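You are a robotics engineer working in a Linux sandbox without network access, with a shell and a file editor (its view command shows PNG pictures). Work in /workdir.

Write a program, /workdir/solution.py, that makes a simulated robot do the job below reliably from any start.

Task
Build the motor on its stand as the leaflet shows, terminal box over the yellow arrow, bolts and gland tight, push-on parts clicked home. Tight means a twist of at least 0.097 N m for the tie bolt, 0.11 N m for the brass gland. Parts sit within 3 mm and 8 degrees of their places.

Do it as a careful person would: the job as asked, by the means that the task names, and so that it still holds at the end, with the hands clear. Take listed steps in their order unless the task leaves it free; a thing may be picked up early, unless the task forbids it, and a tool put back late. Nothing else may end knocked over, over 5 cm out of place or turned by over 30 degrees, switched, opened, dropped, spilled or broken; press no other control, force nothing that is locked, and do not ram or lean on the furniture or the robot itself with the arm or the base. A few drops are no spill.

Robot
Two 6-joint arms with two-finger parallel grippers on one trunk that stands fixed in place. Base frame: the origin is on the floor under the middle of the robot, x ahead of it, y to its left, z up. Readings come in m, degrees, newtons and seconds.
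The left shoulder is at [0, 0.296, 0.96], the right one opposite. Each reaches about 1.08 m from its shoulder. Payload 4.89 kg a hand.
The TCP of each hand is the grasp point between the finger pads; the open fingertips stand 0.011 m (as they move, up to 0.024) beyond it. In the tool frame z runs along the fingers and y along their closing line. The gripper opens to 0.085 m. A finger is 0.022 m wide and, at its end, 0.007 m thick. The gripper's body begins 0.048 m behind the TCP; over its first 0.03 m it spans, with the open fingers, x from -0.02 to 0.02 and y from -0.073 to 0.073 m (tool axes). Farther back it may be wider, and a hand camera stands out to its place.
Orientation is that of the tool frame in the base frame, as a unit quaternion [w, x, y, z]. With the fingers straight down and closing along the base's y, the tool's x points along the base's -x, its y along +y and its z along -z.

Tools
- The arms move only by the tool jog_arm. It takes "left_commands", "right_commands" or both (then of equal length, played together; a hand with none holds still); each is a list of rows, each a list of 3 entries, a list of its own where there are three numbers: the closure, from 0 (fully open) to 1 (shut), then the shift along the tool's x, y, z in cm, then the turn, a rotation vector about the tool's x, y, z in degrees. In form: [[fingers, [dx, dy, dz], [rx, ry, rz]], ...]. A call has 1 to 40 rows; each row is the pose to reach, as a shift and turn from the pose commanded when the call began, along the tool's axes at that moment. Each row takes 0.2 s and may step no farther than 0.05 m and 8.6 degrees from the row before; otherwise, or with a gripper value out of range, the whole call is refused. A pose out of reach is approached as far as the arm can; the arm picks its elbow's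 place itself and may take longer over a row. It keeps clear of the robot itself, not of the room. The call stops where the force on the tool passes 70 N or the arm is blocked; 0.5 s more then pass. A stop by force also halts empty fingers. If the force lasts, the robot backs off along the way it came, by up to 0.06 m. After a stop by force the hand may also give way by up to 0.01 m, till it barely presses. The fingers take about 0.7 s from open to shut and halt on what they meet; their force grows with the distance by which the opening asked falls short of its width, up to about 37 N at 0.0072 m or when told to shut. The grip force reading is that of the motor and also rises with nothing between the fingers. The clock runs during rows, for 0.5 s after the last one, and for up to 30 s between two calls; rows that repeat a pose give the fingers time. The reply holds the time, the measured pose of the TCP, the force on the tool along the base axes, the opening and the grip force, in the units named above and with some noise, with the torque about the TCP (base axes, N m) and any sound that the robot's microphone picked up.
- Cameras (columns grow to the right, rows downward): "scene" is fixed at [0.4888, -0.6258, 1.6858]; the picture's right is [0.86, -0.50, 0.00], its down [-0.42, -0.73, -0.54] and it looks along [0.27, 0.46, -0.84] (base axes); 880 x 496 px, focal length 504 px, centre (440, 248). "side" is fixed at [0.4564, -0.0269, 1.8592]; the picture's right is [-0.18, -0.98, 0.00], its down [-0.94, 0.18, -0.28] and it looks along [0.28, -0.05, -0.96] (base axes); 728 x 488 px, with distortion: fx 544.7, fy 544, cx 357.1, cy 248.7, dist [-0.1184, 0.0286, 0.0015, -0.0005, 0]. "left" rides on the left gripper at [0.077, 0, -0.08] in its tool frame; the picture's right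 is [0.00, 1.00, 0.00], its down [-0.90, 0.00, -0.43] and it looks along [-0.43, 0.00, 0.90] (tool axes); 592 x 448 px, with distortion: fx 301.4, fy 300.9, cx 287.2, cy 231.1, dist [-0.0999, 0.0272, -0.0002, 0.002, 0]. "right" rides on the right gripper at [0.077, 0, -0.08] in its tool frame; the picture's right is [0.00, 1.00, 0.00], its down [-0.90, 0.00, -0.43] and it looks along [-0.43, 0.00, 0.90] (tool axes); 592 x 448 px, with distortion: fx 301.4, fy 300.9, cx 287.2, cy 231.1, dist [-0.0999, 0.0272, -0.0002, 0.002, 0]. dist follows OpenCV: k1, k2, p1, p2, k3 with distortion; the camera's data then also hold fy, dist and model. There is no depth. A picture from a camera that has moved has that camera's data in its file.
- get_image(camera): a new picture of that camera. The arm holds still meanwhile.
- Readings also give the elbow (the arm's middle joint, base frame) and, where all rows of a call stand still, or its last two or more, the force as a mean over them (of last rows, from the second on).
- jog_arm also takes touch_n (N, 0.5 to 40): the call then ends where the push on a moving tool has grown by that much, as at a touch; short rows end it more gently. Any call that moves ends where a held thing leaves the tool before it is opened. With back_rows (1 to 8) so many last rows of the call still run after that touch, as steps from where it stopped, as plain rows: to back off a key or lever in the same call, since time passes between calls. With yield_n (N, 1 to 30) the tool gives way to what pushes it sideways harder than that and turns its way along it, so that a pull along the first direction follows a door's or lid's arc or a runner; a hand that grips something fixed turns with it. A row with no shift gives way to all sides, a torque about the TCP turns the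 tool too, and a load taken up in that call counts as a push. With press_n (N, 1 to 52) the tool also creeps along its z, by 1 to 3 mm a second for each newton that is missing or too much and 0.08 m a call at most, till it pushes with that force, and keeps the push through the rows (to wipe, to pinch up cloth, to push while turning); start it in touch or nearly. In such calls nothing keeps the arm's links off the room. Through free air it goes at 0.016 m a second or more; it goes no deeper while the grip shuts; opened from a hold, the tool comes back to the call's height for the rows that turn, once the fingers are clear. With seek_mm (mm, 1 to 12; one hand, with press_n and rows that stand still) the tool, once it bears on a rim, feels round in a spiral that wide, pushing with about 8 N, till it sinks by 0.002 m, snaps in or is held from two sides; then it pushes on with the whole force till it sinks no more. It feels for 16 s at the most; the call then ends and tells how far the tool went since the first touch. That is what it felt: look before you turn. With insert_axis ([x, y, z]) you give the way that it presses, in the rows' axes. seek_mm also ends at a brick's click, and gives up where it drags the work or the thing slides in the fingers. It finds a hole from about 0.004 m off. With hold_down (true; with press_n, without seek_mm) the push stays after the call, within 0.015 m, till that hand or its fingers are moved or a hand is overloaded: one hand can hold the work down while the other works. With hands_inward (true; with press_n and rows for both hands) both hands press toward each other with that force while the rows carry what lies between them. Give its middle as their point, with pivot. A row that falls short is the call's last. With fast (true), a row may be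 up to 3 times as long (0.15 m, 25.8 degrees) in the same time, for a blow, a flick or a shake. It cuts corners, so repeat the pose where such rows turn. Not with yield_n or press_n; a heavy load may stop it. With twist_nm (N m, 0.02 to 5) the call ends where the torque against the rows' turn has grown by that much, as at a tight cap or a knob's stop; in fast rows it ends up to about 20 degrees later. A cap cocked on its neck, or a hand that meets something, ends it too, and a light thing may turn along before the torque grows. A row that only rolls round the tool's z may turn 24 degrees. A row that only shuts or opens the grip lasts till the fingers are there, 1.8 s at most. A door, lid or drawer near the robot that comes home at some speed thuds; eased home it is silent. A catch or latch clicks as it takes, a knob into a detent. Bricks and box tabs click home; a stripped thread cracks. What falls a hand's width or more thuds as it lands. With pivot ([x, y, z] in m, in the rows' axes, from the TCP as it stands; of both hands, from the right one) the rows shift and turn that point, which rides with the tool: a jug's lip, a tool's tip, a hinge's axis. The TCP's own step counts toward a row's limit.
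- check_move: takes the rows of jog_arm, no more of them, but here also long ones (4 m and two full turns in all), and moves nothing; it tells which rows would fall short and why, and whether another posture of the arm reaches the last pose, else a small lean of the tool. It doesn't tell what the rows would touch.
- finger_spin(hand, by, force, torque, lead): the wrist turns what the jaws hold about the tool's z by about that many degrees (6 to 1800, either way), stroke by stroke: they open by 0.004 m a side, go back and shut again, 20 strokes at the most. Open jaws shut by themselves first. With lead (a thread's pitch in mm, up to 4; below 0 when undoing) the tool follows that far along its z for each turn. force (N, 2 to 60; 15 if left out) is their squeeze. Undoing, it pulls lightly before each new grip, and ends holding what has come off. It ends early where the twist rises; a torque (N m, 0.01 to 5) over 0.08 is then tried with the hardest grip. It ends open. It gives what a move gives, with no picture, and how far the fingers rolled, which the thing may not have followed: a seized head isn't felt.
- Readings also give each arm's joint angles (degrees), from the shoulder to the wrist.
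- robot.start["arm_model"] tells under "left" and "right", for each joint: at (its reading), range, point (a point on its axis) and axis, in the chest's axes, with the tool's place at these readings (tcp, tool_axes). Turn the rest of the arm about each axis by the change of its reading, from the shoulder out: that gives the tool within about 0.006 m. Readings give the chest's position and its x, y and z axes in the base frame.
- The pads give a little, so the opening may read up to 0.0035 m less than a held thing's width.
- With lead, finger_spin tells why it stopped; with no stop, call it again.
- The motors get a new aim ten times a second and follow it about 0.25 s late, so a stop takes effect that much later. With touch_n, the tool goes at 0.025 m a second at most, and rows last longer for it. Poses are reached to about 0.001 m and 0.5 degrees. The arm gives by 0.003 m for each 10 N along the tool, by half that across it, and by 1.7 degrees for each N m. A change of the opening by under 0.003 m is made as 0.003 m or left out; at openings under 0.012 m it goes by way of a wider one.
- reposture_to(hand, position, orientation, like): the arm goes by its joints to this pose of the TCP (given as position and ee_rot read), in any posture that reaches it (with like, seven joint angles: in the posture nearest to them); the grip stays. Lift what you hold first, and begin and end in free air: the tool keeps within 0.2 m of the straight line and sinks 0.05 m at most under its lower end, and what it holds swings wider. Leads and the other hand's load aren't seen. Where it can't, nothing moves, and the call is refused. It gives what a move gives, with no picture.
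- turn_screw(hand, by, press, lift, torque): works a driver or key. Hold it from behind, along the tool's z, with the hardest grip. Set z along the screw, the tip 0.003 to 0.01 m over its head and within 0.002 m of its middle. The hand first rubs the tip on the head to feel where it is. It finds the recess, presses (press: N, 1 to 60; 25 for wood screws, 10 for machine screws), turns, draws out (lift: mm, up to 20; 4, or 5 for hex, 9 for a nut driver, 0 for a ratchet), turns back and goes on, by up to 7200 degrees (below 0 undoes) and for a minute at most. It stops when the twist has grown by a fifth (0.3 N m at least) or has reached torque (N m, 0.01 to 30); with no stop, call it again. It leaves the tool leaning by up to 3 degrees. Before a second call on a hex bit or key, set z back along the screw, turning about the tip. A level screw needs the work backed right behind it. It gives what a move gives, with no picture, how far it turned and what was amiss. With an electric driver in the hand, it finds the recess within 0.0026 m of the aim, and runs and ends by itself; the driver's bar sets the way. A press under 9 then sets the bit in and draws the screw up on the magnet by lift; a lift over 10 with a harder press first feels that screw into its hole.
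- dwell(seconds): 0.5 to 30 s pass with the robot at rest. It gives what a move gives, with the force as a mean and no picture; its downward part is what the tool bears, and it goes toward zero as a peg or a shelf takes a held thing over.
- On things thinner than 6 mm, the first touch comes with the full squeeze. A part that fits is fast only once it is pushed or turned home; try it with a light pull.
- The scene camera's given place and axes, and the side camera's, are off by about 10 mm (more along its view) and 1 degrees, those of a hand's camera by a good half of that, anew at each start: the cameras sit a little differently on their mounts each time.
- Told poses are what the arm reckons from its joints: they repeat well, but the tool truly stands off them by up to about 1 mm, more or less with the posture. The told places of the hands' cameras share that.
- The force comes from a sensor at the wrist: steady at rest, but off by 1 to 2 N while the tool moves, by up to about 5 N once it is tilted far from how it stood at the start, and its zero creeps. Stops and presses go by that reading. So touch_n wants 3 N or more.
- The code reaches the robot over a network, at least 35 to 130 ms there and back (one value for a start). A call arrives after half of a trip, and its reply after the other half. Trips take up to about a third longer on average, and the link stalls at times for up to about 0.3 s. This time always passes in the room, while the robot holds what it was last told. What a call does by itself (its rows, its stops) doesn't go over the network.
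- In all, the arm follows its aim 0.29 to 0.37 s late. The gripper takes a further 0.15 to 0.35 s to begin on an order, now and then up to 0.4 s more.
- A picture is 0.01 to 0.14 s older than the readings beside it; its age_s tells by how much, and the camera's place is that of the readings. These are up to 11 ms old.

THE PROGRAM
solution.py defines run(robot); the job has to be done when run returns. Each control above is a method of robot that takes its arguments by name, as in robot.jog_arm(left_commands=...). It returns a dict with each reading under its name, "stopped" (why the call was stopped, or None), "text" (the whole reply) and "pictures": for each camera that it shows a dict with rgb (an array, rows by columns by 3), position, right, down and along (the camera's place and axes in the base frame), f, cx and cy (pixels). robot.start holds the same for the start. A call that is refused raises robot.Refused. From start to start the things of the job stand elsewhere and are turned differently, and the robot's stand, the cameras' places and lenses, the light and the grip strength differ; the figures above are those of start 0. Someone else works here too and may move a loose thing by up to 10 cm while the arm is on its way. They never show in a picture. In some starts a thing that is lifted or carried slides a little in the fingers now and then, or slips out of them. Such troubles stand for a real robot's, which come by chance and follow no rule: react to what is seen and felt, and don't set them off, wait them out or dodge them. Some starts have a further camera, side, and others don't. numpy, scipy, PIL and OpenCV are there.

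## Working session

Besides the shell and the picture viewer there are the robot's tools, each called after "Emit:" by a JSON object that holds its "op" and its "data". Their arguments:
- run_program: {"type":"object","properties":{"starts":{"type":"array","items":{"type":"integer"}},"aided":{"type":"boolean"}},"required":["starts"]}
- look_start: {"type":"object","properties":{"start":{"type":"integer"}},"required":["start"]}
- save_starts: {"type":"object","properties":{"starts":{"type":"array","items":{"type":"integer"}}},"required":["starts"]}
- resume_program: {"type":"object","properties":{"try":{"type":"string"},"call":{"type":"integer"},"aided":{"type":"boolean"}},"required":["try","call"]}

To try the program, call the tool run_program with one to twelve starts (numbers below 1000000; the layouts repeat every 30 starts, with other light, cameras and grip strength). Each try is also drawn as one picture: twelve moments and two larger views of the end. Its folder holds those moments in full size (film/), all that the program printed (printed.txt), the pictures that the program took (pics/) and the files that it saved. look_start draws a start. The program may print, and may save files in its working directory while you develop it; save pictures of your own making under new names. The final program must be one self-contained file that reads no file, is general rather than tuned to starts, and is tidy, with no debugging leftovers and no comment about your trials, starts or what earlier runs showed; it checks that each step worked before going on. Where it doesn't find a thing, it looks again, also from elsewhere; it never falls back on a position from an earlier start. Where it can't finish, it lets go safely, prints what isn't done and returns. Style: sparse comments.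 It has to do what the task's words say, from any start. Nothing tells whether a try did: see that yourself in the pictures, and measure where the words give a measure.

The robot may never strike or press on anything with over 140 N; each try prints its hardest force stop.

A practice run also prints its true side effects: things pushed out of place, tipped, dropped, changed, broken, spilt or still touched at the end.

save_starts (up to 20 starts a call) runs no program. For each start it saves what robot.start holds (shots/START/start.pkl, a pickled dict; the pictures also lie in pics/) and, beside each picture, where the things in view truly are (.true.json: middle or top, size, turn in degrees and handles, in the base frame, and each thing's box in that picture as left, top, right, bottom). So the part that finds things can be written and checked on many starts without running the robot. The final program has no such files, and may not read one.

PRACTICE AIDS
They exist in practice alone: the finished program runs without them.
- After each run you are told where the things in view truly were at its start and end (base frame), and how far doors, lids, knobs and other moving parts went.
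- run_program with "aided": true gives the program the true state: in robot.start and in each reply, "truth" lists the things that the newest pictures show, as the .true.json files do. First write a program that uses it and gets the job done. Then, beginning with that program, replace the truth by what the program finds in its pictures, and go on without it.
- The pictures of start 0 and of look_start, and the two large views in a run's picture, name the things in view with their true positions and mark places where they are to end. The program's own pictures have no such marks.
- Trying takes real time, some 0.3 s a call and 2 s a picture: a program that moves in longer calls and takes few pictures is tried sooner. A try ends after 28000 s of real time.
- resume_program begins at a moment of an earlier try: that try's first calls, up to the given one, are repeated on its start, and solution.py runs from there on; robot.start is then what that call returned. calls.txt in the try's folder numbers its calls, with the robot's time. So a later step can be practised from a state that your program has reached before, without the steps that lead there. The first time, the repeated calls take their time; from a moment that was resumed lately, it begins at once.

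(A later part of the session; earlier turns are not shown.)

View /workdir/tmp/sheet0.png

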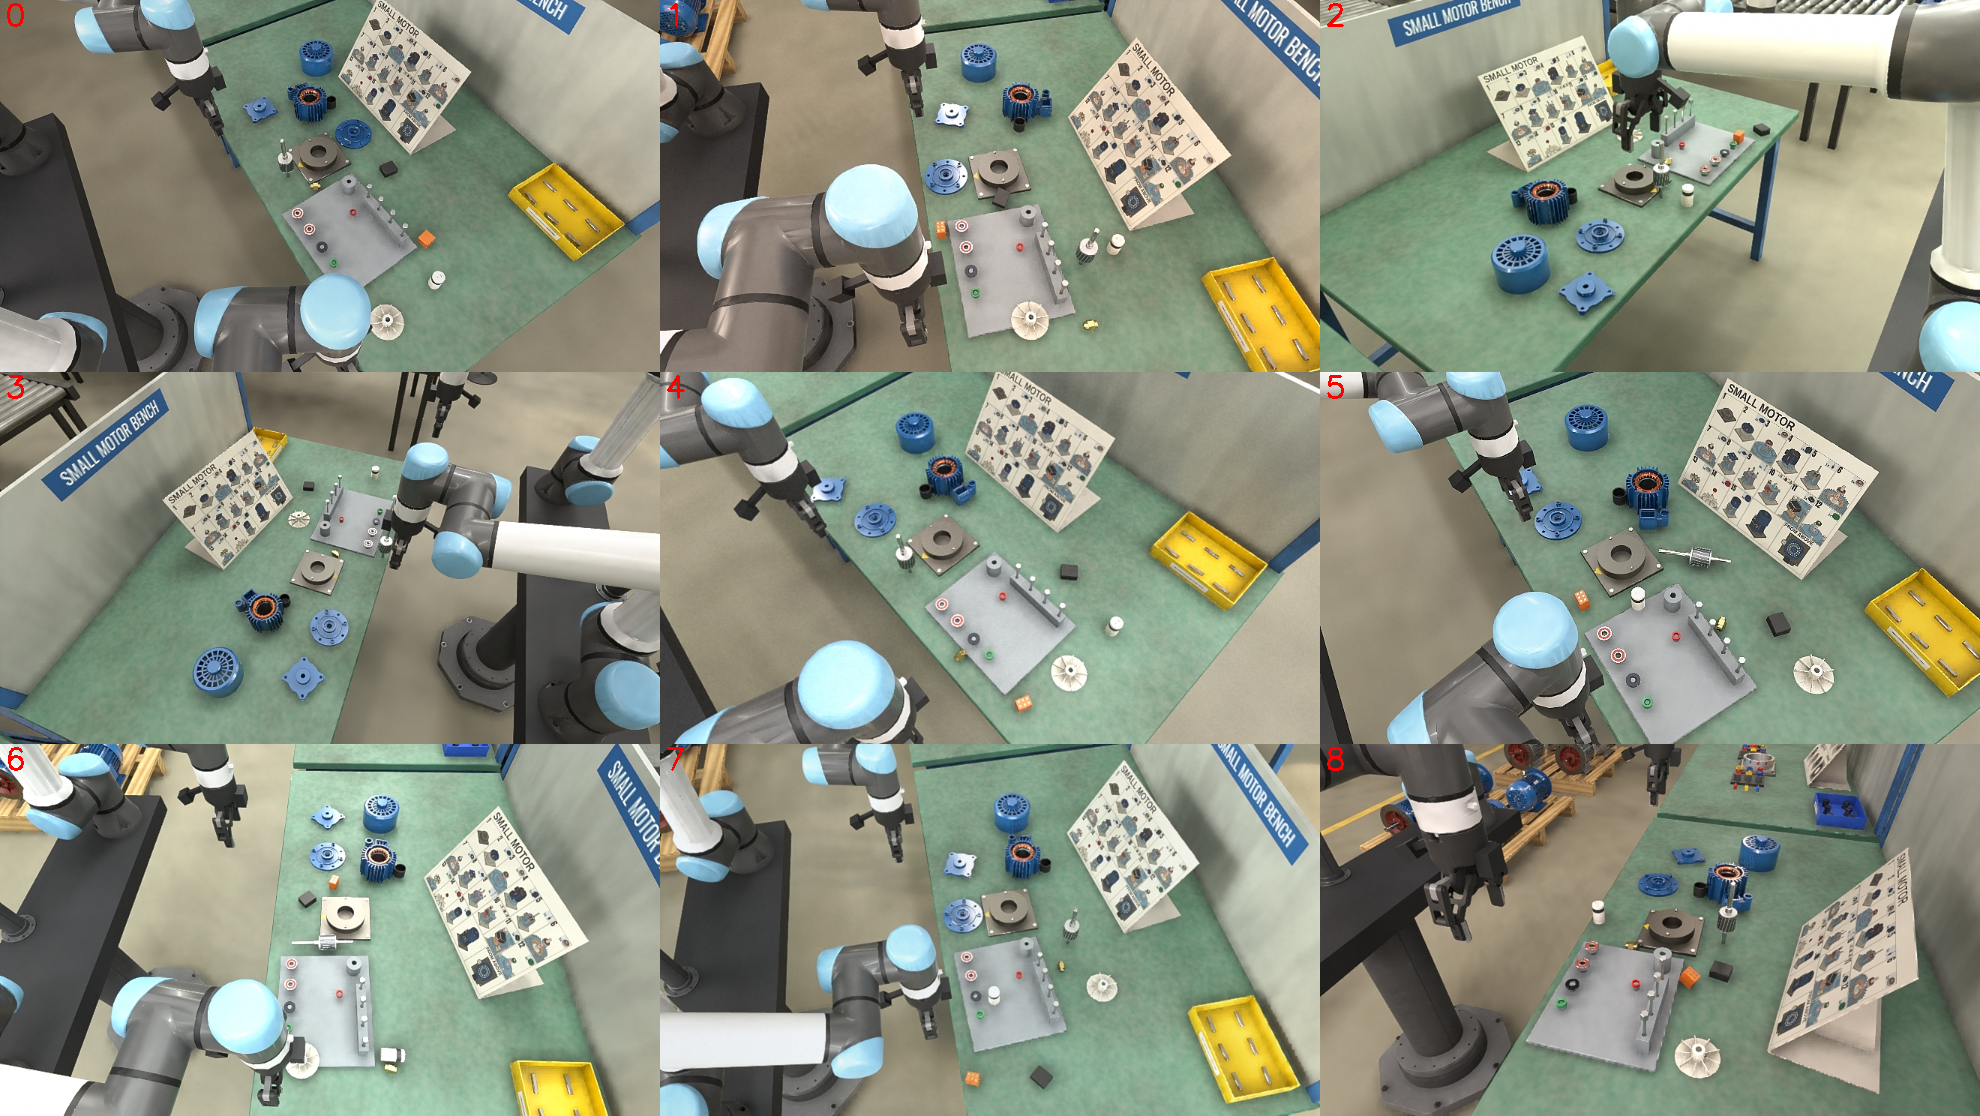

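View /workdir/tmp/sheet1.png

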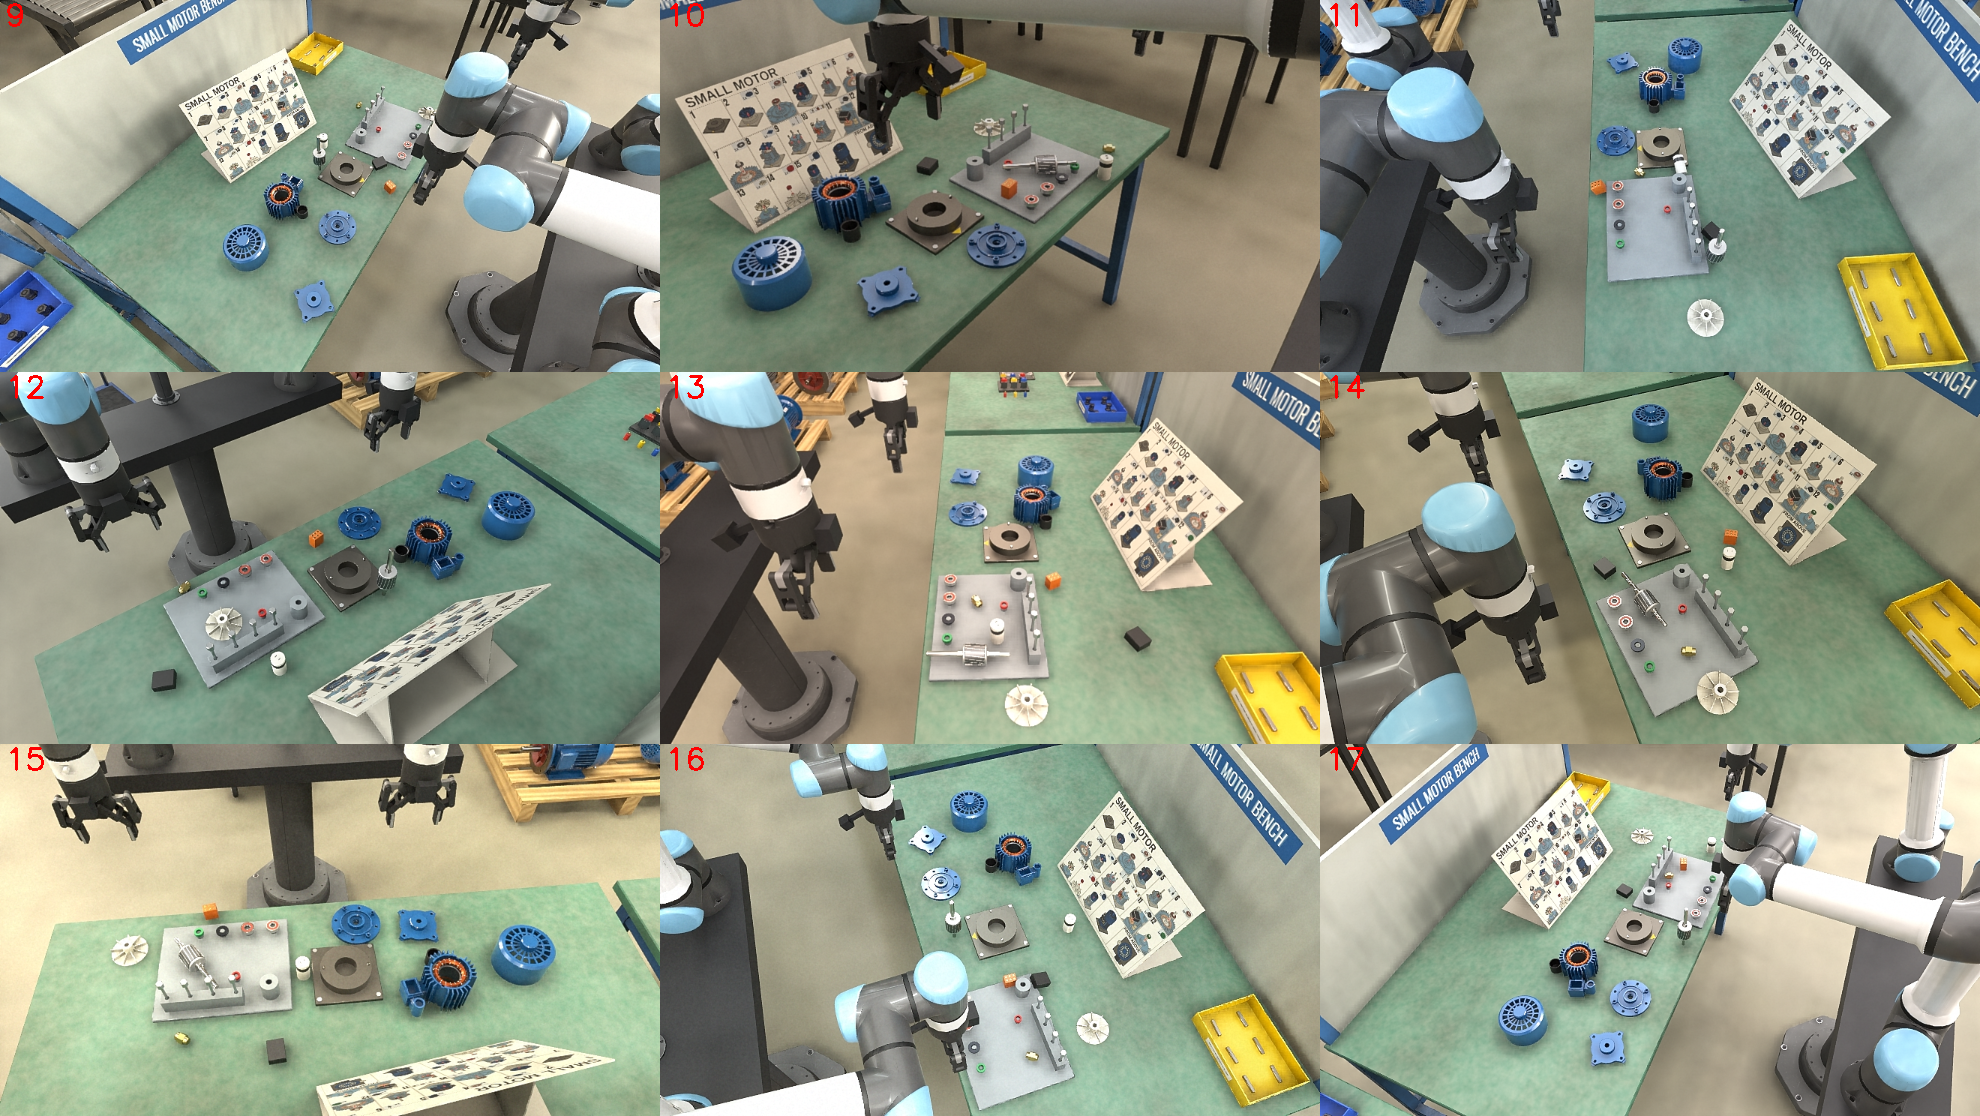

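```bash
cd /workdir; python3 -c "
import json,glob,collections
T=collections.defaultdict(list)
for s in range(30):
    seen={}
    for f in glob.glob(f'shots/{s}/pics/*.true.json'):
        for t in json.load(open(f))['things']:
            seen[(t['name'],tuple(t['centre']))]=t
    for k,t in seen.items(): T[t['name']].append((s,t))
for n in T:
    print(n, len(T[n]), set(tuple(t['size']) for s,t in T[n]), set(k for s,t in T[n] for k in t))
for n in ['small rotor','motor capacitor','terminal block','brass gland','terminal box lid','stator frame']:
    print(n)
    print('; '.join(f\"{s}:{t['centre'][0]:.2f},{t['centre'][1]:.2f},{t['foot_top_z'][0]:.3f} y{t['yaw']:.0f} t{t['tilt']}\" for s,t in T[n]))
"
```

```text
motor flange 30 {(0.12, 0.12, 0.02)} {'size', 'yaw', 'foot_top_z', 'centre', 'name', 'tilt', 'box'}
stator frame 30 {(0.146, 0.153, 0.08)} {'size', 'yaw', 'foot_top_z', 'centre', 'name', 'tilt', 'box'}
rear shield 30 {(0.096, 0.096, 0.026)} {'size', 'yaw', 'foot_top_z', 'centre', 'name', 'tilt', 'box'}
small rotor 30 {(0.044, 0.044, 0.175)} {'size', 'yaw', 'foot_top_z', 'centre', 'name', 'tilt', 'box'}
sealed bearing 60 {(0.032, 0.032, 0.01)} {'size', 'yaw', 'foot_top_z', 'centre', 'name', 'tilt', 'box'}
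preload washer 30 {(0.03, 0.03, 0.004)} {'size', 'yaw', 'foot_top_z', 'centre', 'name', 'tilt', 'box'}
shaft seal 30 {(0.022, 0.022, 0.008)} {'size', 'yaw', 'foot_top_z', 'centre', 'name', 'tilt', 'box'}
motor capacitor 30 {(0.03, 0.03, 0.056)} {'size', 'yaw', 'foot_top_z', 'centre', 'name', 'tilt', 'box'}
terminal block 30 {(0.032, 0.022, 0.034)} {'size', 'yaw', 'foot_top_z', 'centre', 'name', 'tilt', 'box'}
tie bolt 120 {(0.015, 0.013, 0.099)} {'size', 'yaw', 'foot_top_z', 'centre', 'name', 'tilt', 'box'}
brass gland 30 {(0.023, 0.02, 0.031)} {'size', 'yaw', 'foot_top_z', 'centre', 'name', 'tilt', 'box'}
terminal box lid 30 {(0.044, 0.036, 0.022)} {'size', 'yaw', 'foot_top_z', 'centre', 'name', 'tilt', 'box'}
small rotor
0:0.71,-0.01,0.725 y-164 t0; 1:0.95,-0.21,0.725 y19 t0; 2:0.78,0.06,0.725 y-155 t0; 3:0.62,0.06,0.725 y-159 t0; 4:0.70,-0.01,0.725 y-180 t0; 5:0.97,0.11,0.722 y47 t90; 6:0.75,0.01,0.724 y93 t90; 7:0.97,-0.04,0.725 y9 t0; 8:0.95,0.10,0.725 y-31 t0; 9:0.91,0.14,0.725 y100 t0; 10:0.75,-0.08,0.732 y132 t92; 11:0.92,-0.28,0.725 y83 t0; 12:0.91,0.14,0.725 y-140 t0; 13:0.70,-0.28,0.735 y-93 t90; 14:0.77,-0.03,0.735 y-167 t90; 15:0.82,-0.24,0.726 y126 t90; 16:0.70,0.12,0.725 y-158 t0; 17:0.66,0.13,0.725 y-43 t0; 18:0.83,-0.27,0.725 y-165 t0; 19:0.69,0.17,0.725 y147 t0; 20:0.94,-0.06,0.725 y33 t0; 21:0.78,-0.12,0.725 y3 t0; 22:0.68,0.12,0.724 y-143 t90; 23:0.81,-0.38,0.725 y-103 t0; 24:0.83,-0.22,0.735 y-168 t90; 25:0.66,0.06,0.725 y92 t0; 26:0.97,-0.30,0.725 y7 t0; 27:0.60,0.03,0.725 y-77 t0; 28:0.96,-0.37,0.725 y142 t0; 29:0.75,-0.01,0.715 y-68 t99
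motor capacitor
0:0.87,-0.50,0.725 y171 t0; 1:1.05,-0.19,0.725 y134 t0; 2:0.70,0.04,0.725 y-129 t0; 3:0.76,-0.34,0.725 y150 t0; 4:0.97,-0.48,0.725 y173 t0; 5:0.79,0.07,0.735 y-22 t0; 6:0.94,-0.30,0.719 y87 t90; 7:0.72,-0.18,0.735 y162 t0; 8:0.62,0.10,0.725 y27 t0; 9:0.96,0.03,0.725 y-58 t0; 10:0.63,-0.17,0.725 y-50 t0; 11:0.87,0.02,0.723 y-169 t72; 12:0.94,-0.17,0.725 y-164 t0; 13:0.77,-0.23,0.735 y-66 t0; 14:1.01,0.00,0.725 y-31 t0; 15:0.86,0.00,0.725 y122 t0; 16:1.02,0.05,0.725 y-59 t0; 17:0.72,-0.31,0.725 y3 t0; 18:0.65,-0.25,0.725 y-20 t0; 19:0.98,-0.29,0.725 y-137 t0; 20:0.68,-0.45,0.725 y111 t0; 21:0.61,-0.03,0.725 y79 t0; 22:0.82,-0.10,0.735 y-118 t0; 23:0.85,0.17,0.735 y72 t0; 24:1.03,-0.07,0.725 y-54 t0; 25:0.76,0.06,0.735 y-77 t0; 26:0.90,0.19,0.725 y-69 t0; 27:0.94,0.18,0.725 y122 t0; 28:0.70,0.06,0.725 y76 t0; 29:0.90,-0.09,0.735 y-156 t0
terminal block
0:0.93,-0.40,0.725 y101 t90; 1:0.63,-0.05,0.725 y-94 t0; 2:0.73,-0.31,0.735 y-92 t0; 3:0.62,-0.15,0.725 y-173 t0; 4:0.68,-0.46,0.725 y159 t0; 5:0.68,0.14,0.725 y87 t0; 6:0.78,0.22,0.725 y69 t0; 7:0.63,-0.38,0.725 y156 t0; 8:0.89,-0.06,0.725 y-24 t21; 9:0.66,0.08,0.725 y-21 t0; 10:0.75,0.04,0.735 y93 t0; 11:0.63,-0.04,0.725 y-176 t20; 12:0.68,0.10,0.725 y-80 t0; 13:0.92,-0.06,0.725 y-155 t0; 14:1.05,0.07,0.725 y146 t0; 15:0.67,-0.21,0.725 y100 t0; 16:0.80,-0.07,0.735 y177 t0; 17:0.78,-0.18,0.735 y-67 t0; 18:0.65,0.26,0.725 y-131 t0; 19:0.76,0.16,0.725 y114 t90; 20:0.94,-0.37,0.725 y9 t0; 21:0.96,-0.16,0.725 y-165 t0; 22:0.62,-0.14,0.725 y-112 t0; 23:1.00,-0.05,0.725 y129 t0; 24:0.98,-0.07,0.725 y-84 t90; 25:0.70,0.00,0.725 y-171 t0; 26:0.74,-0.36,0.735 y108 t0; 27:0.96,-0.06,0.725 y-122 t0; 28:0.98,-0.20,0.725 y-47 t0; 29:0.77,0.21,0.725 y-76 t90
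brass gland
0:0.76,-0.09,0.720 y-121 t90; 1:0.92,-0.36,0.725 y-92 t90; 2:0.84,-0.08,0.735 y179 t90; 3:0.79,0.11,0.720 y-110 t90; 4:0.65,-0.28,0.723 y-96 t112; 5:0.92,-0.07,0.725 y-54 t90; 6:0.93,-0.33,0.725 y76 t90; 7:0.93,-0.11,0.725 y172 t90; 8:0.74,0.01,0.723 y-97 t100; 9:0.95,-0.23,0.725 y5 t90; 10:0.67,-0.28,0.725 y118 t90; 11:0.75,0.01,0.720 y-131 t90; 12:0.62,-0.25,0.725 y25 t90; 13:0.72,-0.12,0.735 y30 t90; 14:0.81,-0.18,0.735 y-116 t90; 15:1.00,-0.26,0.725 y-32 t90; 16:0.79,-0.28,0.735 y56 t90; 17:0.81,-0.11,0.735 y-62 t90; 18:0.65,0.10,0.725 y-61 t90; 19:0.77,0.08,0.725 y111 t90; 20:0.76,-0.23,0.735 y29 t90; 21:0.95,-0.24,0.725 y-43 t90; 22:0.61,-0.25,0.725 y-150 t90; 23:0.92,-0.35,0.725 y-105 t90; 24:0.67,-0.05,0.725 y-95 t90; 25:0.63,-0.13,0.725 y108 t90; 26:0.68,-0.28,0.725 y-113 t90; 27:0.71,0.10,0.725 y-179 t90; 28:0.68,-0.37,0.725 y151 t90; 29:0.63,-0.36,0.725 y-12 t90
terminal box lid
0:0.98,-0.15,0.725 y-5 t0; 1:0.81,0.01,0.725 y55 t14; 2:0.70,-0.43,0.725 y152 t0; 3:1.01,-0.19,0.725 y-166 t0; 4:1.01,-0.30,0.725 y-48 t0; 5:1.03,-0.14,0.725 y75 t0; 6:0.70,0.16,0.725 y41 t0; 7:0.80,-0.41,0.725 y128 t0; 8:0.96,-0.02,0.725 y169 t0; 9:0.74,0.00,0.725 y55 t11; 10:0.97,0.07,0.725 y-74 t0; 11:0.93,-0.20,0.725 y-50 t11; 12:0.82,-0.38,0.725 y65 t0; 13:1.08,-0.24,0.725 y-64 t0; 14:0.72,0.10,0.725 y-69 t0; 15:1.04,-0.06,0.725 y4 t0; 16:0.88,-0.09,0.725 y-179 t18; 17:0.92,0.01,0.725 y168 t0; 18:0.76,-0.24,0.725 y109 t17; 19:0.98,-0.13,0.725 y-103 t0; 20:1.01,-0.16,0.725 y116 t0; 21:0.95,-0.01,0.725 y36 t0; 22:0.73,0.25,0.725 y154 t16; 23:0.66,0.02,0.725 y91 t0; 24:0.74,0.03,0.725 y36 t0; 25:0.71,0.14,0.725 y176 t0; 26:0.80,-0.31,0.735 y-50 t0; 27:0.83,0.08,0.735 y-24 t0; 28:0.95,0.06,0.725 y20 t0; 29:0.97,-0.10,0.725 y-94 t0
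stator frame
0:0.92,0.20,0.725 y170 t0; 1:0.96,0.30,0.725 y74 t0; 2:1.00,0.26,0.725 y80 t0; 3:0.92,0.39,0.725 y64 t0; 4:0.95,0.15,0.725 y-5 t0; 5:0.95,0.32,0.725 y-32 t0; 6:0.94,0.30,0.725 y169 t0; 7:0.92,0.28,0.725 y162 t0; 8:0.92,0.28,0.725 y16 t0; 9:0.91,0.30,0.725 y6 t0; 10:0.95,0.30,0.725 y-25 t0; 11:0.84,0.32,0.725 y82 t0; 12:0.88,0.30,0.725 y77 t0; 13:0.93,0.24,0.725 y120 t0; 14:0.99,0.34,0.725 y174 t0; 15:0.92,0.29,0.725 y8 t0; 16:0.94,0.30,0.725 y6 t0; 17:0.92,0.37,0.725 y-158 t0; 18:0.85,0.47,0.725 y90 t0; 19:0.94,0.28,0.725 y36 t0; 20:0.87,0.31,0.725 y95 t0; 21:0.90,0.20,0.725 y13 t0; 22:0.96,0.34,0.725 y-20 t0; 23:0.97,0.26,0.725 y-173 t0; 24:0.94,0.32,0.725 y93 t0; 25:0.88,0.31,0.725 y36 t0; 26:1.02,0.24,0.725 y-5 t0; 27:0.96,0.37,0.725 y68 t0; 28:0.89,0.27,0.725 y-165 t0; 29:0.93,0.29,0.725 y-150 t0
```

```bash
cd /workdir; cat > tmp/geo.py <<'E'
import numpy as np, cv2, pickle
def ray(p,uv):
    uv=np.array(uv,float).reshape(-1,1,2)
    K=np.array([[p['f'],0,p['cx']],[0,p.get('fy',p['f']),p['cy']],[0,0,1]])
    n=cv2.undistortPoints(uv,K,np.array(p.get('dist',[0]*5),float)).reshape(-1,2)
    d=n[:,:1]*np.array(p['right'])+n[:,1:]*np.array(p['down'])+np.array(p['along'])
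    return d/np.linalg.norm(d,axis=1,keepdims=True)
def tri(obs):
    A=np.zeros((3,3));b=np.zeros(3)
    for p,uv in obs:
        d=ray(p,uv)[0];M=np.eye(3)-np.outer(d,d);A+=M;b+=M@np.array(p['position'])
    return np.linalg.solve(A,b)
E
python3 -c "
import sys; sys.path.insert(0,'tmp')
from geo import *
d=pickle.load(open('shots/0/start.pkl','rb'))['pictures']
for a,b in [((339,6),(628,93)),((352,132),(551,205)),((175,163),(450,105)),((131,40),(505,-5))]:
    print(tri([(d['side'],a),(d['scene'],b)]))
"
```

```text
[ 1.19846576 -0.12973908  1.00688415]
[ 1.07359361 -0.12934458  0.72544618]
[1.05630307 0.28757302 0.72805907]
[1.19231637 0.27799086 1.00481558]
```

```bash
cd /workdir; mkdir -p dev; cat > dev/base.py <<'E'
import numpy as np, cv2, pickle, time, json
from scipy.spatial.transform import Rotation as Rot
np.set_printoptions(precision=4, suppress=True, linewidth=150)

def quat_R(q): return Rot.from_quat([q[1],q[2],q[3],q[0]]).as_matrix()
def R_quat(R):
    q=Rot.from_matrix(R).as_quat(); return [float(q[3]),float(q[0]),float(q[1]),float(q[2])]
DOWN=np.diag([-1.,1.,-1.])
def Rz(a): return Rot.from_euler('z',a,degrees=True).as_matrix()
def Ry(a): return Rot.from_euler('y',a,degrees=True).as_matrix()
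def Rx(a): return Rot.from_euler('x',a,degrees=True).as_matrix()
def down(yaw=0,pitch=0): return Rz(yaw)@Ry(-pitch)@DOWN

class Arm:
    def __init__(s,bot,name):
        s.bot=bot; s.name=name; s.grip=0.0 if bot.r[name+'_opening']>0.083 else 1.0
    def g(s,k): return np.array(s.bot.r[s.name+'_'+k])
    @property
    def p(s): return s.g('position')
    @property
    def R(s): return quat_R(s.g('ee_rot'))
    def jog(s,rows,**kw):
        s.bot.r=r=s.bot.robot.jog_arm(**{s.name+'_commands':rows},**kw)
        return r
    def rows(s,p,R=None,step=0.045,astep=8.0,grip=None):
        p0,R0=s.p,s.R
        if R is None: R=R0
        d=R0.T@(np.array(p)-p0); rv=Rot.from_matrix(R0.T@R).as_rotvec(degrees=True)
        n=int(max(1,np.ceil(np.linalg.norm(d)/step),np.ceil(np.linalg.norm(rv)/astep)))
        if grip is not None: s.grip=grip
        return [[float(s.grip),(d*100*k/n).tolist(),(rv*k/n).tolist()] for k in range(1,n+1)]
    def move(s,p,R=None,step=0.045,astep=8.0,grip=None,**kw):
        while True:
            rows=s.rows(p,R,step,astep,grip)
            r=s.jog(rows[:40],**kw)
            if len(rows)<=40 or r['stopped']: return r
    def setgrip(s,g,n=1):
        s.grip=g
        return s.jog([[float(g),[0,0,0],[0,0,0]]]*n)
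    def pic(s):
        r=s.bot.robot.get_image(camera=s.name)
        return r['pictures'][s.name]

class Bot:
    def __init__(s,robot):
        s.robot=robot; s.r=robot.start
        s.L=Arm(s,'left'); s.Rr=Arm(s,'right')
E
cat > dev/e1.py <<'E'
def run(robot):
    b=Bot(robot); L=b.L
    R=down(0,38.5)
    c0=np.array([1.06,0,0.727]); up=np.array([0.437,0,0.9]); n=np.array([-0.9,0,0.437])
    r=L.move([0.75,0.08,1.08],R); print(r['text']); print(r.keys())
    def look(y,h,dist):
        cam=c0+up*h+n*dist+np.array([0,y,0])
        tcp=cam-R@np.array([0.077,0,-0.08])
        r=L.move(tcp,R); print(tcp, L.p, r['stopped'])
        r=robot.get_image(camera='left'); print(r.keys())
    look(0.08,0.2,0.33)
    for h in (0.25,0.17):
        for y in (0.2,0.08,-0.05):
            look(y,h,0.16)
E
cat dev/base.py dev/e1.py > solution.py
```

```text
(no output)
```

Emit:
{"op": "run_program", "data": {"starts": [0], "aided": true}}

```text
start 0: the program ran to its end; ended at 10 s after 15 calls; force stops 0; side effects: none; picture: runs/003_start0/film.png
truly, at the start (base frame, m): motor flange middle [0.966, 0.023, 0.735], turned 176.0 degrees; stator frame middle [0.918, 0.201, 0.765], turned 170.0 degrees; rear shield middle [0.751, 0.278, 0.738], turned 91.0 degrees; small rotor middle [0.706, -0.012, 0.813], turned -164.0 degrees; sealed bearing middle [0.663, -0.154, 0.752], turned -86.0 degrees; sealed bearing middle [0.667, -0.213, 0.752], turned -86.0 degrees; preload washer middle [0.671, -0.273, 0.749], turned -86.0 degrees; shaft seal middle [0.674, -0.328, 0.751], turned -86.0 degrees; motor capacitor middle [0.87, -0.503, 0.753], turned 171.0 degrees; terminal block middle [0.927, -0.397, 0.736], turned 101.0 degrees; tie bolt middle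 [0.853, -0.221, 0.784], turned -86.0 degrees; tie bolt middle [0.856, -0.269, 0.784], turned -86.0 degrees; tie bolt middle [0.859, -0.317, 0.784], turned -86.0 degrees; tie bolt middle [0.862, -0.365, 0.784], turned -86.0 degrees; brass gland middle [0.756, -0.091, 0.735], turned -121.0 degrees; terminal box lid middle [0.977, -0.155, 0.736], turned -5.0 degrees
truly, at the end (base frame, m): motor flange middle [0.966, 0.023, 0.735], turned 176.0 degrees; stator frame middle [0.918, 0.201, 0.765], turned 170.0 degrees; rear shield middle [0.751, 0.278, 0.738], turned 91.0 degrees; small rotor middle [0.706, -0.012, 0.813], turned -164.0 degrees; sealed bearing middle [0.663, -0.154, 0.752], turned -86.0 degrees; sealed bearing middle [0.667, -0.213, 0.752], turned -86.0 degrees; preload washer middle [0.671, -0.273, 0.749], turned -86.0 degrees; shaft seal middle [0.674, -0.328, 0.751], turned -86.0 degrees; motor capacitor middle [0.87, -0.503, 0.753], turned 171.0 degrees; terminal block middle [0.927, -0.397, 0.736], turned 101.0 degrees; tie bolt middle [0.853, -0.221, 0.784], turned -86.0 degrees; tie bolt middle [0.856, -0.269, 0.784], turned -86.0 degrees; tie bolt middle [0.859, -0.317, 0.784], turned -86.0 degrees; tie bolt middle [0.862, -0.365, 0.784], turned -86.0 degrees; brass gland middle [0.756, -0.091, 0.735], turned -121.0 degrees; terminal box lid middle [0.977, -0.155, 0.736], turned -5.0 degrees
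t: 1.8
left_position: [0.7496, 0.0799, 1.0806]
left_ee_rot: [0.328, 0.002, 0.945, 0.0]
left_force: [-1.1, -1.1, 2.0]
left_wrist_torque: [0.08, 0.03, 0.14]
left_opening: 0.0853
left_grip_force: 0.1
left_joint angles: [20.1, 24.4, 0.0, 85.9, 146.8, 102.3, 15.8]
left_elbow: [0.2229, 0.353, 1.3471]
right_position: [0.5466, -0.5412, 0.992]
right_ee_rot: [0.001, 0.0, 1.0, 0.0]
right_force: [0.2, -0.3, 0.2]
right_wrist_torque: [0.05, 0.02, 0.01]
right_opening: 0.0853
right_grip_force: 0.2
right_joint angles: [-29.5, 2.9, 0.0, 109.7, 112.7, 90.0, -29.5]
right_elbow: [0.082, -0.424, 1.3839]
left joints allow a turn about the tool's z of: [190.0, -160.0]
chest position: [0.0002, 0.0, 0.9601]
chest axes: [[1.0, 0.0, 0.0], [0.0, 1.0, 0.0], [0.0, 0.0, 1.0]]
dict_keys(['stopped', 'text', 't', 'left_position', 'left_ee_rot', 'left_force', 'left_wrist_torque', 'left_opening', 'left_grip_force', 'left_joint angles', 'left_elbow', 'right_position', 'right_ee_rot', 'right_force', 'right_wrist_torque', 'right_opening', 'right_grip_force', 'right_joint angles', 'right_elbow', "left joints allow a turn about the tool's z of", 'chest position', 'chest axes', 'truth', 'pictures'])
[0.9605 0.08   1.0365] [0.9603 0.0808 1.0366] None
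dict_keys(['stopped', 'text', 'taken', 'truth', 'pictures'])
[1.1353 0.2    1.0072] [1.0504 0.1431 1.0219] None
dict_keys(['stopped', 'text', 'taken', 'truth', 'pictures'])
[1.1353 0.08   1.0072] [1.0513 0.1424 1.0209] None
dict_keys(['stopped', 'text', 'taken', 'truth', 'pictures'])
[ 1.1353 -0.05    1.0072] [1.0507 0.1401 1.0211] None
dict_keys(['stopped', 'text', 'taken', 'truth', 'pictures'])
[1.1004 0.2    0.9352] [1.0613 0.1564 0.9991] None
dict_keys(['stopped', 'text', 'taken', 'truth', 'pictures'])
[1.1004 0.08   0.9352] [1.061  0.1538 0.9968] None
dict_keys(['stopped', 'text', 'taken', 'truth', 'pictures'])
[ 1.1004 -0.05    0.9352] [1.0607 0.1501 0.9958] None
dict_keys(['stopped', 'text', 'taken', 'truth', 'pictures'])
```

```bash
cd /workdir; ls runs/003_start0 runs/003_start0/pics; cat runs/003_start0/calls.txt | cut -c1-200
```

```text
runs/003_start0:
calls.txt
film
film.png
pics
printed.txt
solution.py

runs/003_start0/pics:
000_left.json
000_left.png
000_right.json
000_right.png
000_scene.json
000_scene.png
000_side.json
000_side.png
003_left.json
003_left.png
006_left.json
006_left.png
008_left.json
008_left.png
010_left.json
010_left.png
012_left.json
012_left.png
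014_left.json
014_left.png
017_left.json
017_left.png
1 1.8 s jog_arm
2 3.5 s jog_arm
3 3.6 s get_image
4 5.1 s jog_arm
5 5.2 s get_image
6 6.1 s jog_arm
7 6.2 s get_image
8 7.1 s jog_arm
9 7.2 s get_image
10 8.1 s jog_arm
11 8.2 s get_image
12 9.1 s jog_arm
13 9.2 s get_image
14 10.2 s jog_arm
15 10.2 s get_image
```

View /workdir/runs/003_start0/film.png

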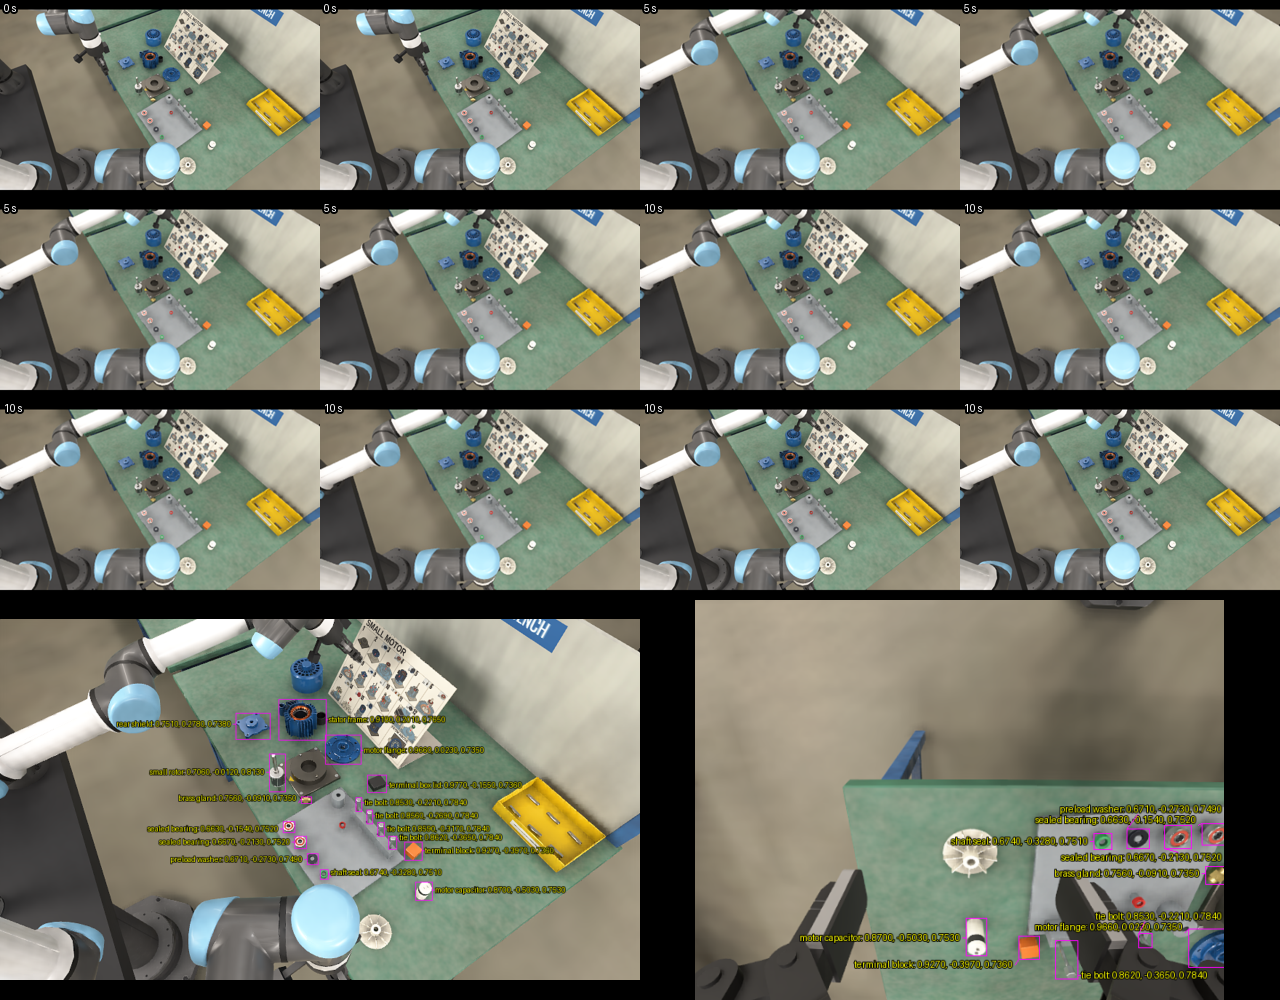

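```bash
cd /workdir; python3 -c "
import cv2,numpy as np
ims=[cv2.resize(cv2.imread(f'runs/003_start0/pics/{n}_left.png')[::-1,::-1],None,fx=1.6,fy=1.6,interpolation=cv2.INTER_CUBIC) for n in ['003','017']]
cv2.imwrite('tmp/a.png',np.hstack(ims))"
```

```text
(no output)
```

View /workdir/tmp/a.png

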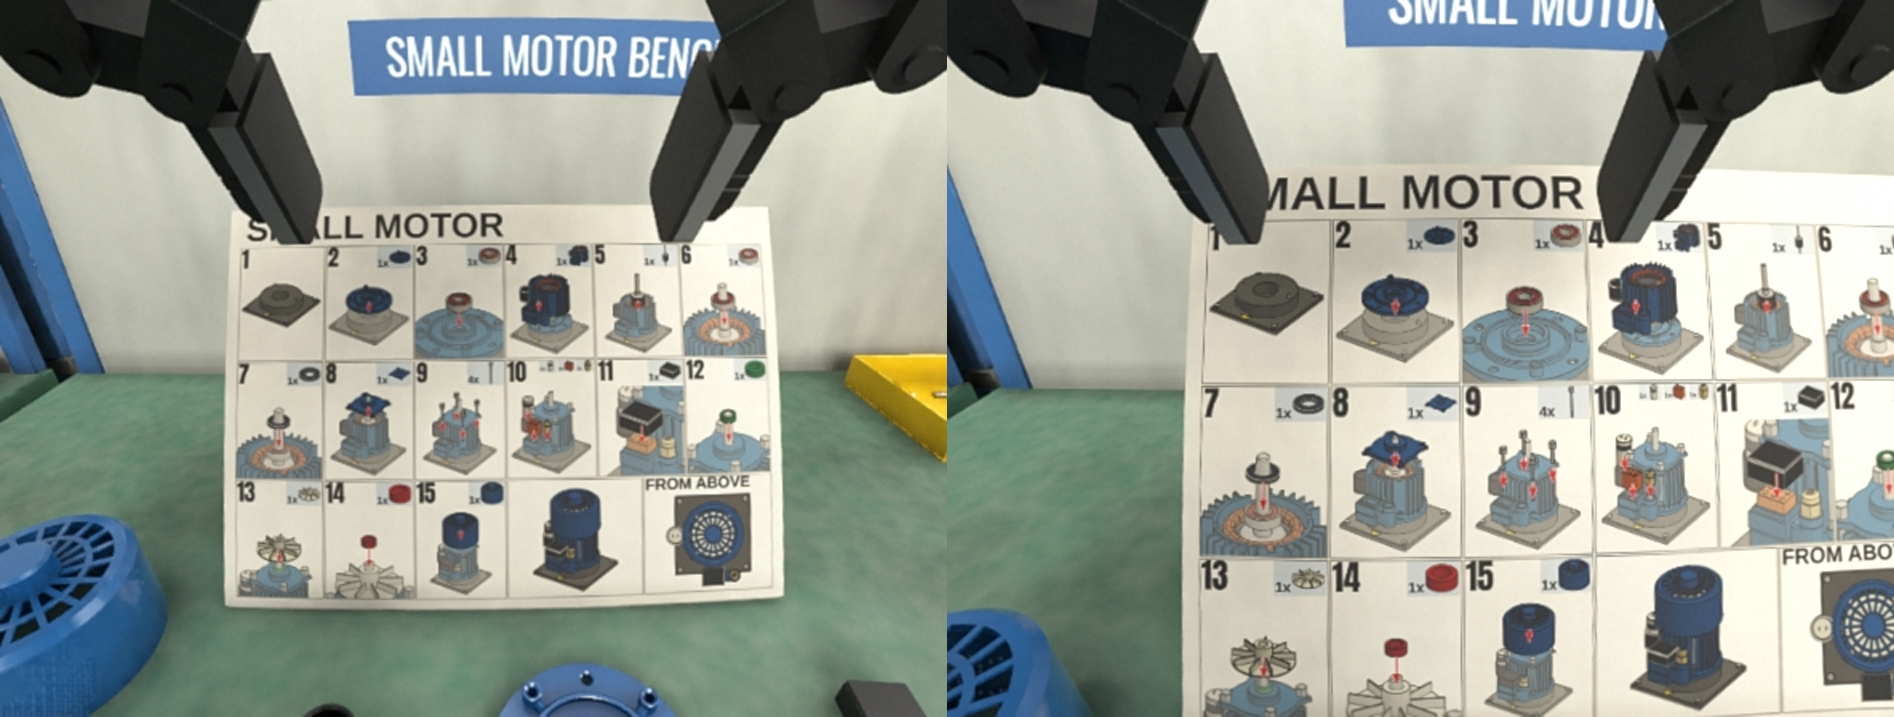

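```bash
cd /workdir; cat > dev/kin.py <<'E'
class Kin:
    def __init__(s,model,chest):
        idx=[0,1,3,4,5,6]
        s.at=np.array(model['at'])[idx]; s.rng=np.array(model['range'])[idx]
        s.pt=np.array(model['point'])[idx]+chest; s.ax=np.array(model['axis'])[idx]
        s.ax/=np.linalg.norm(s.ax,axis=1,keepdims=True)
        s.tcp=np.array(model['tcp'])+chest
        u,_,v=np.linalg.svd(np.array(model['tool_axes']).T); s.R0=u@v
    def fk(s,q):
        R=np.eye(3); t=np.zeros(3); P=[];A=[]
        for i in range(6):
            P.append(R@s.pt[i]+t); A.append(R@s.ax[i])
            Ri=cv2.Rodrigues(s.ax[i]*np.radians(q[i]-s.at[i]))[0]
            t=R@(s.pt[i]-Ri@s.pt[i])+t; R=R@Ri
        return R@s.tcp+t,R@s.R0,np.array(P),np.array(A)
    def ik(s,p,R,q):
        q=np.array(q,float)
        for it in range(60):
            p1,R1,P,A=s.fk(q)
            e=np.r_[p-p1,0.3*cv2.Rodrigues(R@R1.T)[0].ravel()]
            if np.linalg.norm(e)<1e-4: return q,True
            J=np.vstack([np.cross(A,p1-P).T,0.3*A.T])
            dq=np.degrees(np.linalg.solve(J.T@J+1e-4*np.eye(6),J.T@e))
            dq*=min(1,20/np.abs(dq).max())
            q=np.clip(q+dq,s.rng[:,0],s.rng[:,1])
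        return q,False
E
cat > tmp/k1.py <<'E'
exec(open('dev/base.py').read()); exec(open('dev/kin.py').read())
d=pickle.load(open('shots/0/start.pkl','rb'))
k=Kin(d['arm_model']['left'],np.array(d['chest position']))
print(k.fk([20.1, 24.4, 85.9, 146.8, 102.3, 15.8])[:2])
print(np.linalg.norm(np.diff(np.vstack([k.pt,k.tcp]),axis=0),axis=1))
for z in (0.74,0.8,0.85,0.9,0.95,1.0,1.05):
    out=[]
    for a in (0,10,20,30,45,60,90):
        lo,hi=0.6,1.3
        for _ in range(10):
            m=(lo+hi)/2
            q,ok=k.ik(np.array([0.06+m,0.42,z]),down(0,a),[-8,50,50,100+a,90,0])
            if ok: lo=m
            else: hi=m
        out.append(round(lo,3))
    print(z,out)
for s in range(0,30,3):
    d=pickle.load(open(f'shots/{s}/start.pkl','rb'))
    print(d['arm_model']['left']['point'][0],d['arm_model']['right']['point'][0],d['arm_model']['left']['at'],d['arm_model']['right']['at'])
E
python3 tmp/k1.py
```

```text
(array([0.7497, 0.08  , 1.0804]), array([[-0.7854,  0.0031,  0.6189],
       [ 0.0042,  1.    ,  0.0003],
       [-0.6189,  0.0028, -0.7854]]))
[0.138  0.4447 0.392  0.1271 0.1414 0.1421]
0.74 [0.926, 0.967, 1.003, 1.033, 1.061, 1.066, 1.005]
0.8 [0.923, 0.965, 1.003, 1.035, 1.067, 1.078, 1.028]
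0.85 [0.916, 0.96, 0.999, 1.033, 1.069, 1.084, 1.043]
0.9 [0.906, 0.951, 0.992, 1.029, 1.068, 1.087, 1.055]
0.95 [0.893, 0.94, 0.983, 1.021, 1.064, 1.087, 1.063]
1.0 [0.877, 0.925, 0.97, 1.01, 1.057, 1.084, 1.068]
1.05 [0.857, 0.906, 0.953, 0.996, 1.047, 1.078, 1.07]
[0.06, 0.42, 0.0] [0.06, -0.42, 0.0] [25.69, 18.93, 0.0, 84.54, 103.37, 89.98, 25.67] [-29.48, 2.87, 0.0, 109.74, 112.7, 89.99, -29.51]
[0.06, 0.42, 0.0] [0.06, -0.42, 0.0] [4.38, 7.11, 0.0, 100.51, 107.61, 89.99, 4.41] [2.9, 3.68, 0.0, 97.22, 100.98, 89.99, 2.87]
[0.06, 0.42, 0.0] [0.06, -0.42, 0.0] [13.25, 6.34, 0.0, 102.16, 108.48, 90.04, 13.21] [-7.26, 21.08, 0.0, 87.62, 108.77, 90.14, -7.31]
[0.06, 0.42, 0.0] [0.06, -0.42, 0.0] [2.98, -0.59, 0.0, 100.47, 99.88, 89.98, 2.95] [1.74, -7.06, 0.0, 106.95, 99.96, 90.0, 1.74]
[0.06, 0.42, 0.0] [0.06, -0.42, 0.0] [-1.9, 22.14, 0.0, 87.89, 110.03, 89.98, -1.92] [-1.62, 21.06, 0.0, 80.35, 101.43, 90.01, -1.61]
[0.06, 0.42, 0.0] [0.06, -0.42, 0.0] [3.01, 22.56, 0.0, 80.96, 103.48, 89.96, 2.99] [-6.44, 18.09, 0.0, 87.46, 105.63, 90.14, -6.39]
[0.06, 0.42, 0.0] [0.06, -0.42, 0.0] [-1.75, 16.68, 0.0, 88.82, 105.48, 90.0, -1.76] [-3.11, 16.45, 0.0, 84.47, 100.85, 89.98, -3.09]
[0.06, 0.42, 0.0] [0.06, -0.42, 0.0] [11.66, 23.16, 0.0, 85.74, 108.93, 89.99, 11.66] [-17.22, 3.03, 0.0, 103.78, 106.94, 89.94, -17.3]
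[0.06, 0.42, 0.0] [0.06, -0.42, 0.0] [11.12, 2.47, 0.0, 99.26, 101.73, 89.98, 11.11] [3.61, 8.12, 0.0, 99.3, 107.48, 90.01, 3.63]
[0.06, 0.42, 0.0] [0.06, -0.42, 0.0] [-3.37, 3.86, 0.0, 97.61, 101.4, 89.91, -3.38] [4.39, 11.39, 0.0, 87.6, 99.04, 89.99, 4.43]
```

```bash
cd /workdir; cat > tmp/ortho.py <<'E'
import sys; sys.path.insert(0,'tmp')
from geo import *
import json,glob
def proj(p,X):
    X=np.array(X,float)-np.array(p['position'])
    x=X@np.array(p['right']);y=X@np.array(p['down']);z=X@np.array(p['along'])
    x=x/z;y=y/z
    k1,k2,p1,p2,k3=p.get('dist',[0]*5)
    r2=x*x+y*y;f=1+k1*r2+k2*r2*r2
    xd=x*f+2*p1*x*y+p2*(r2+2*x*x);yd=y*f+p1*(r2+2*y*y)+2*p2*x*y
    return np.stack([p['f']*xd+p['cx'],p.get('fy',p['f'])*yd+p['cy']],-1)
def ortho(p,x0,x1,y0,y1,z,res):
    xs=np.arange(x1,x0,-res);ys=np.arange(y1,y0,-res)
    X,Y=np.meshgrid(xs,ys,indexing='ij')
    uv=proj(p,np.stack([X,Y,np.full_like(X,z)],-1)).astype(np.float32)
    return cv2.remap(p['rgb'],uv[...,0],uv[...,1],cv2.INTER_CUBIC)
if __name__=='__main__':
    ims=[]
    for s in range(30):
        d=pickle.load(open(f'shots/{s}/start.pkl','rb'))['pictures']
        im=ortho(d['side'],0.5,1.2,-0.65,0.7,0.735,0.0028)[...,::-1].copy()
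        for x in (0.6,0.8,1.0): 
            for y in (-0.4,-0.2,0,0.2,0.4): cv2.drawMarker(im,(int((0.7-y)/0.0028),int((1.2-x)/0.0028)),(0,0,255),0,5)
        for by in (0.42,-0.42): cv2.circle(im,(int((0.7-by)/0.0028),int((1.2-0.06)/0.0028)),int(0.92/0.0028),(255,0,255),1)
        cv2.putText(im,str(s),(5,25),0,1,(0,0,255),2); ims.append(im)
    ims+=[np.zeros_like(im)]*2
    for k in range(2): cv2.imwrite(f'tmp/o{k}.png',np.vstack([np.hstack(ims[k*16+i*4:k*16+i*4+4]) for i in range(4)]))
E
python3 tmp/ortho.py
```

```text
(no output)
```

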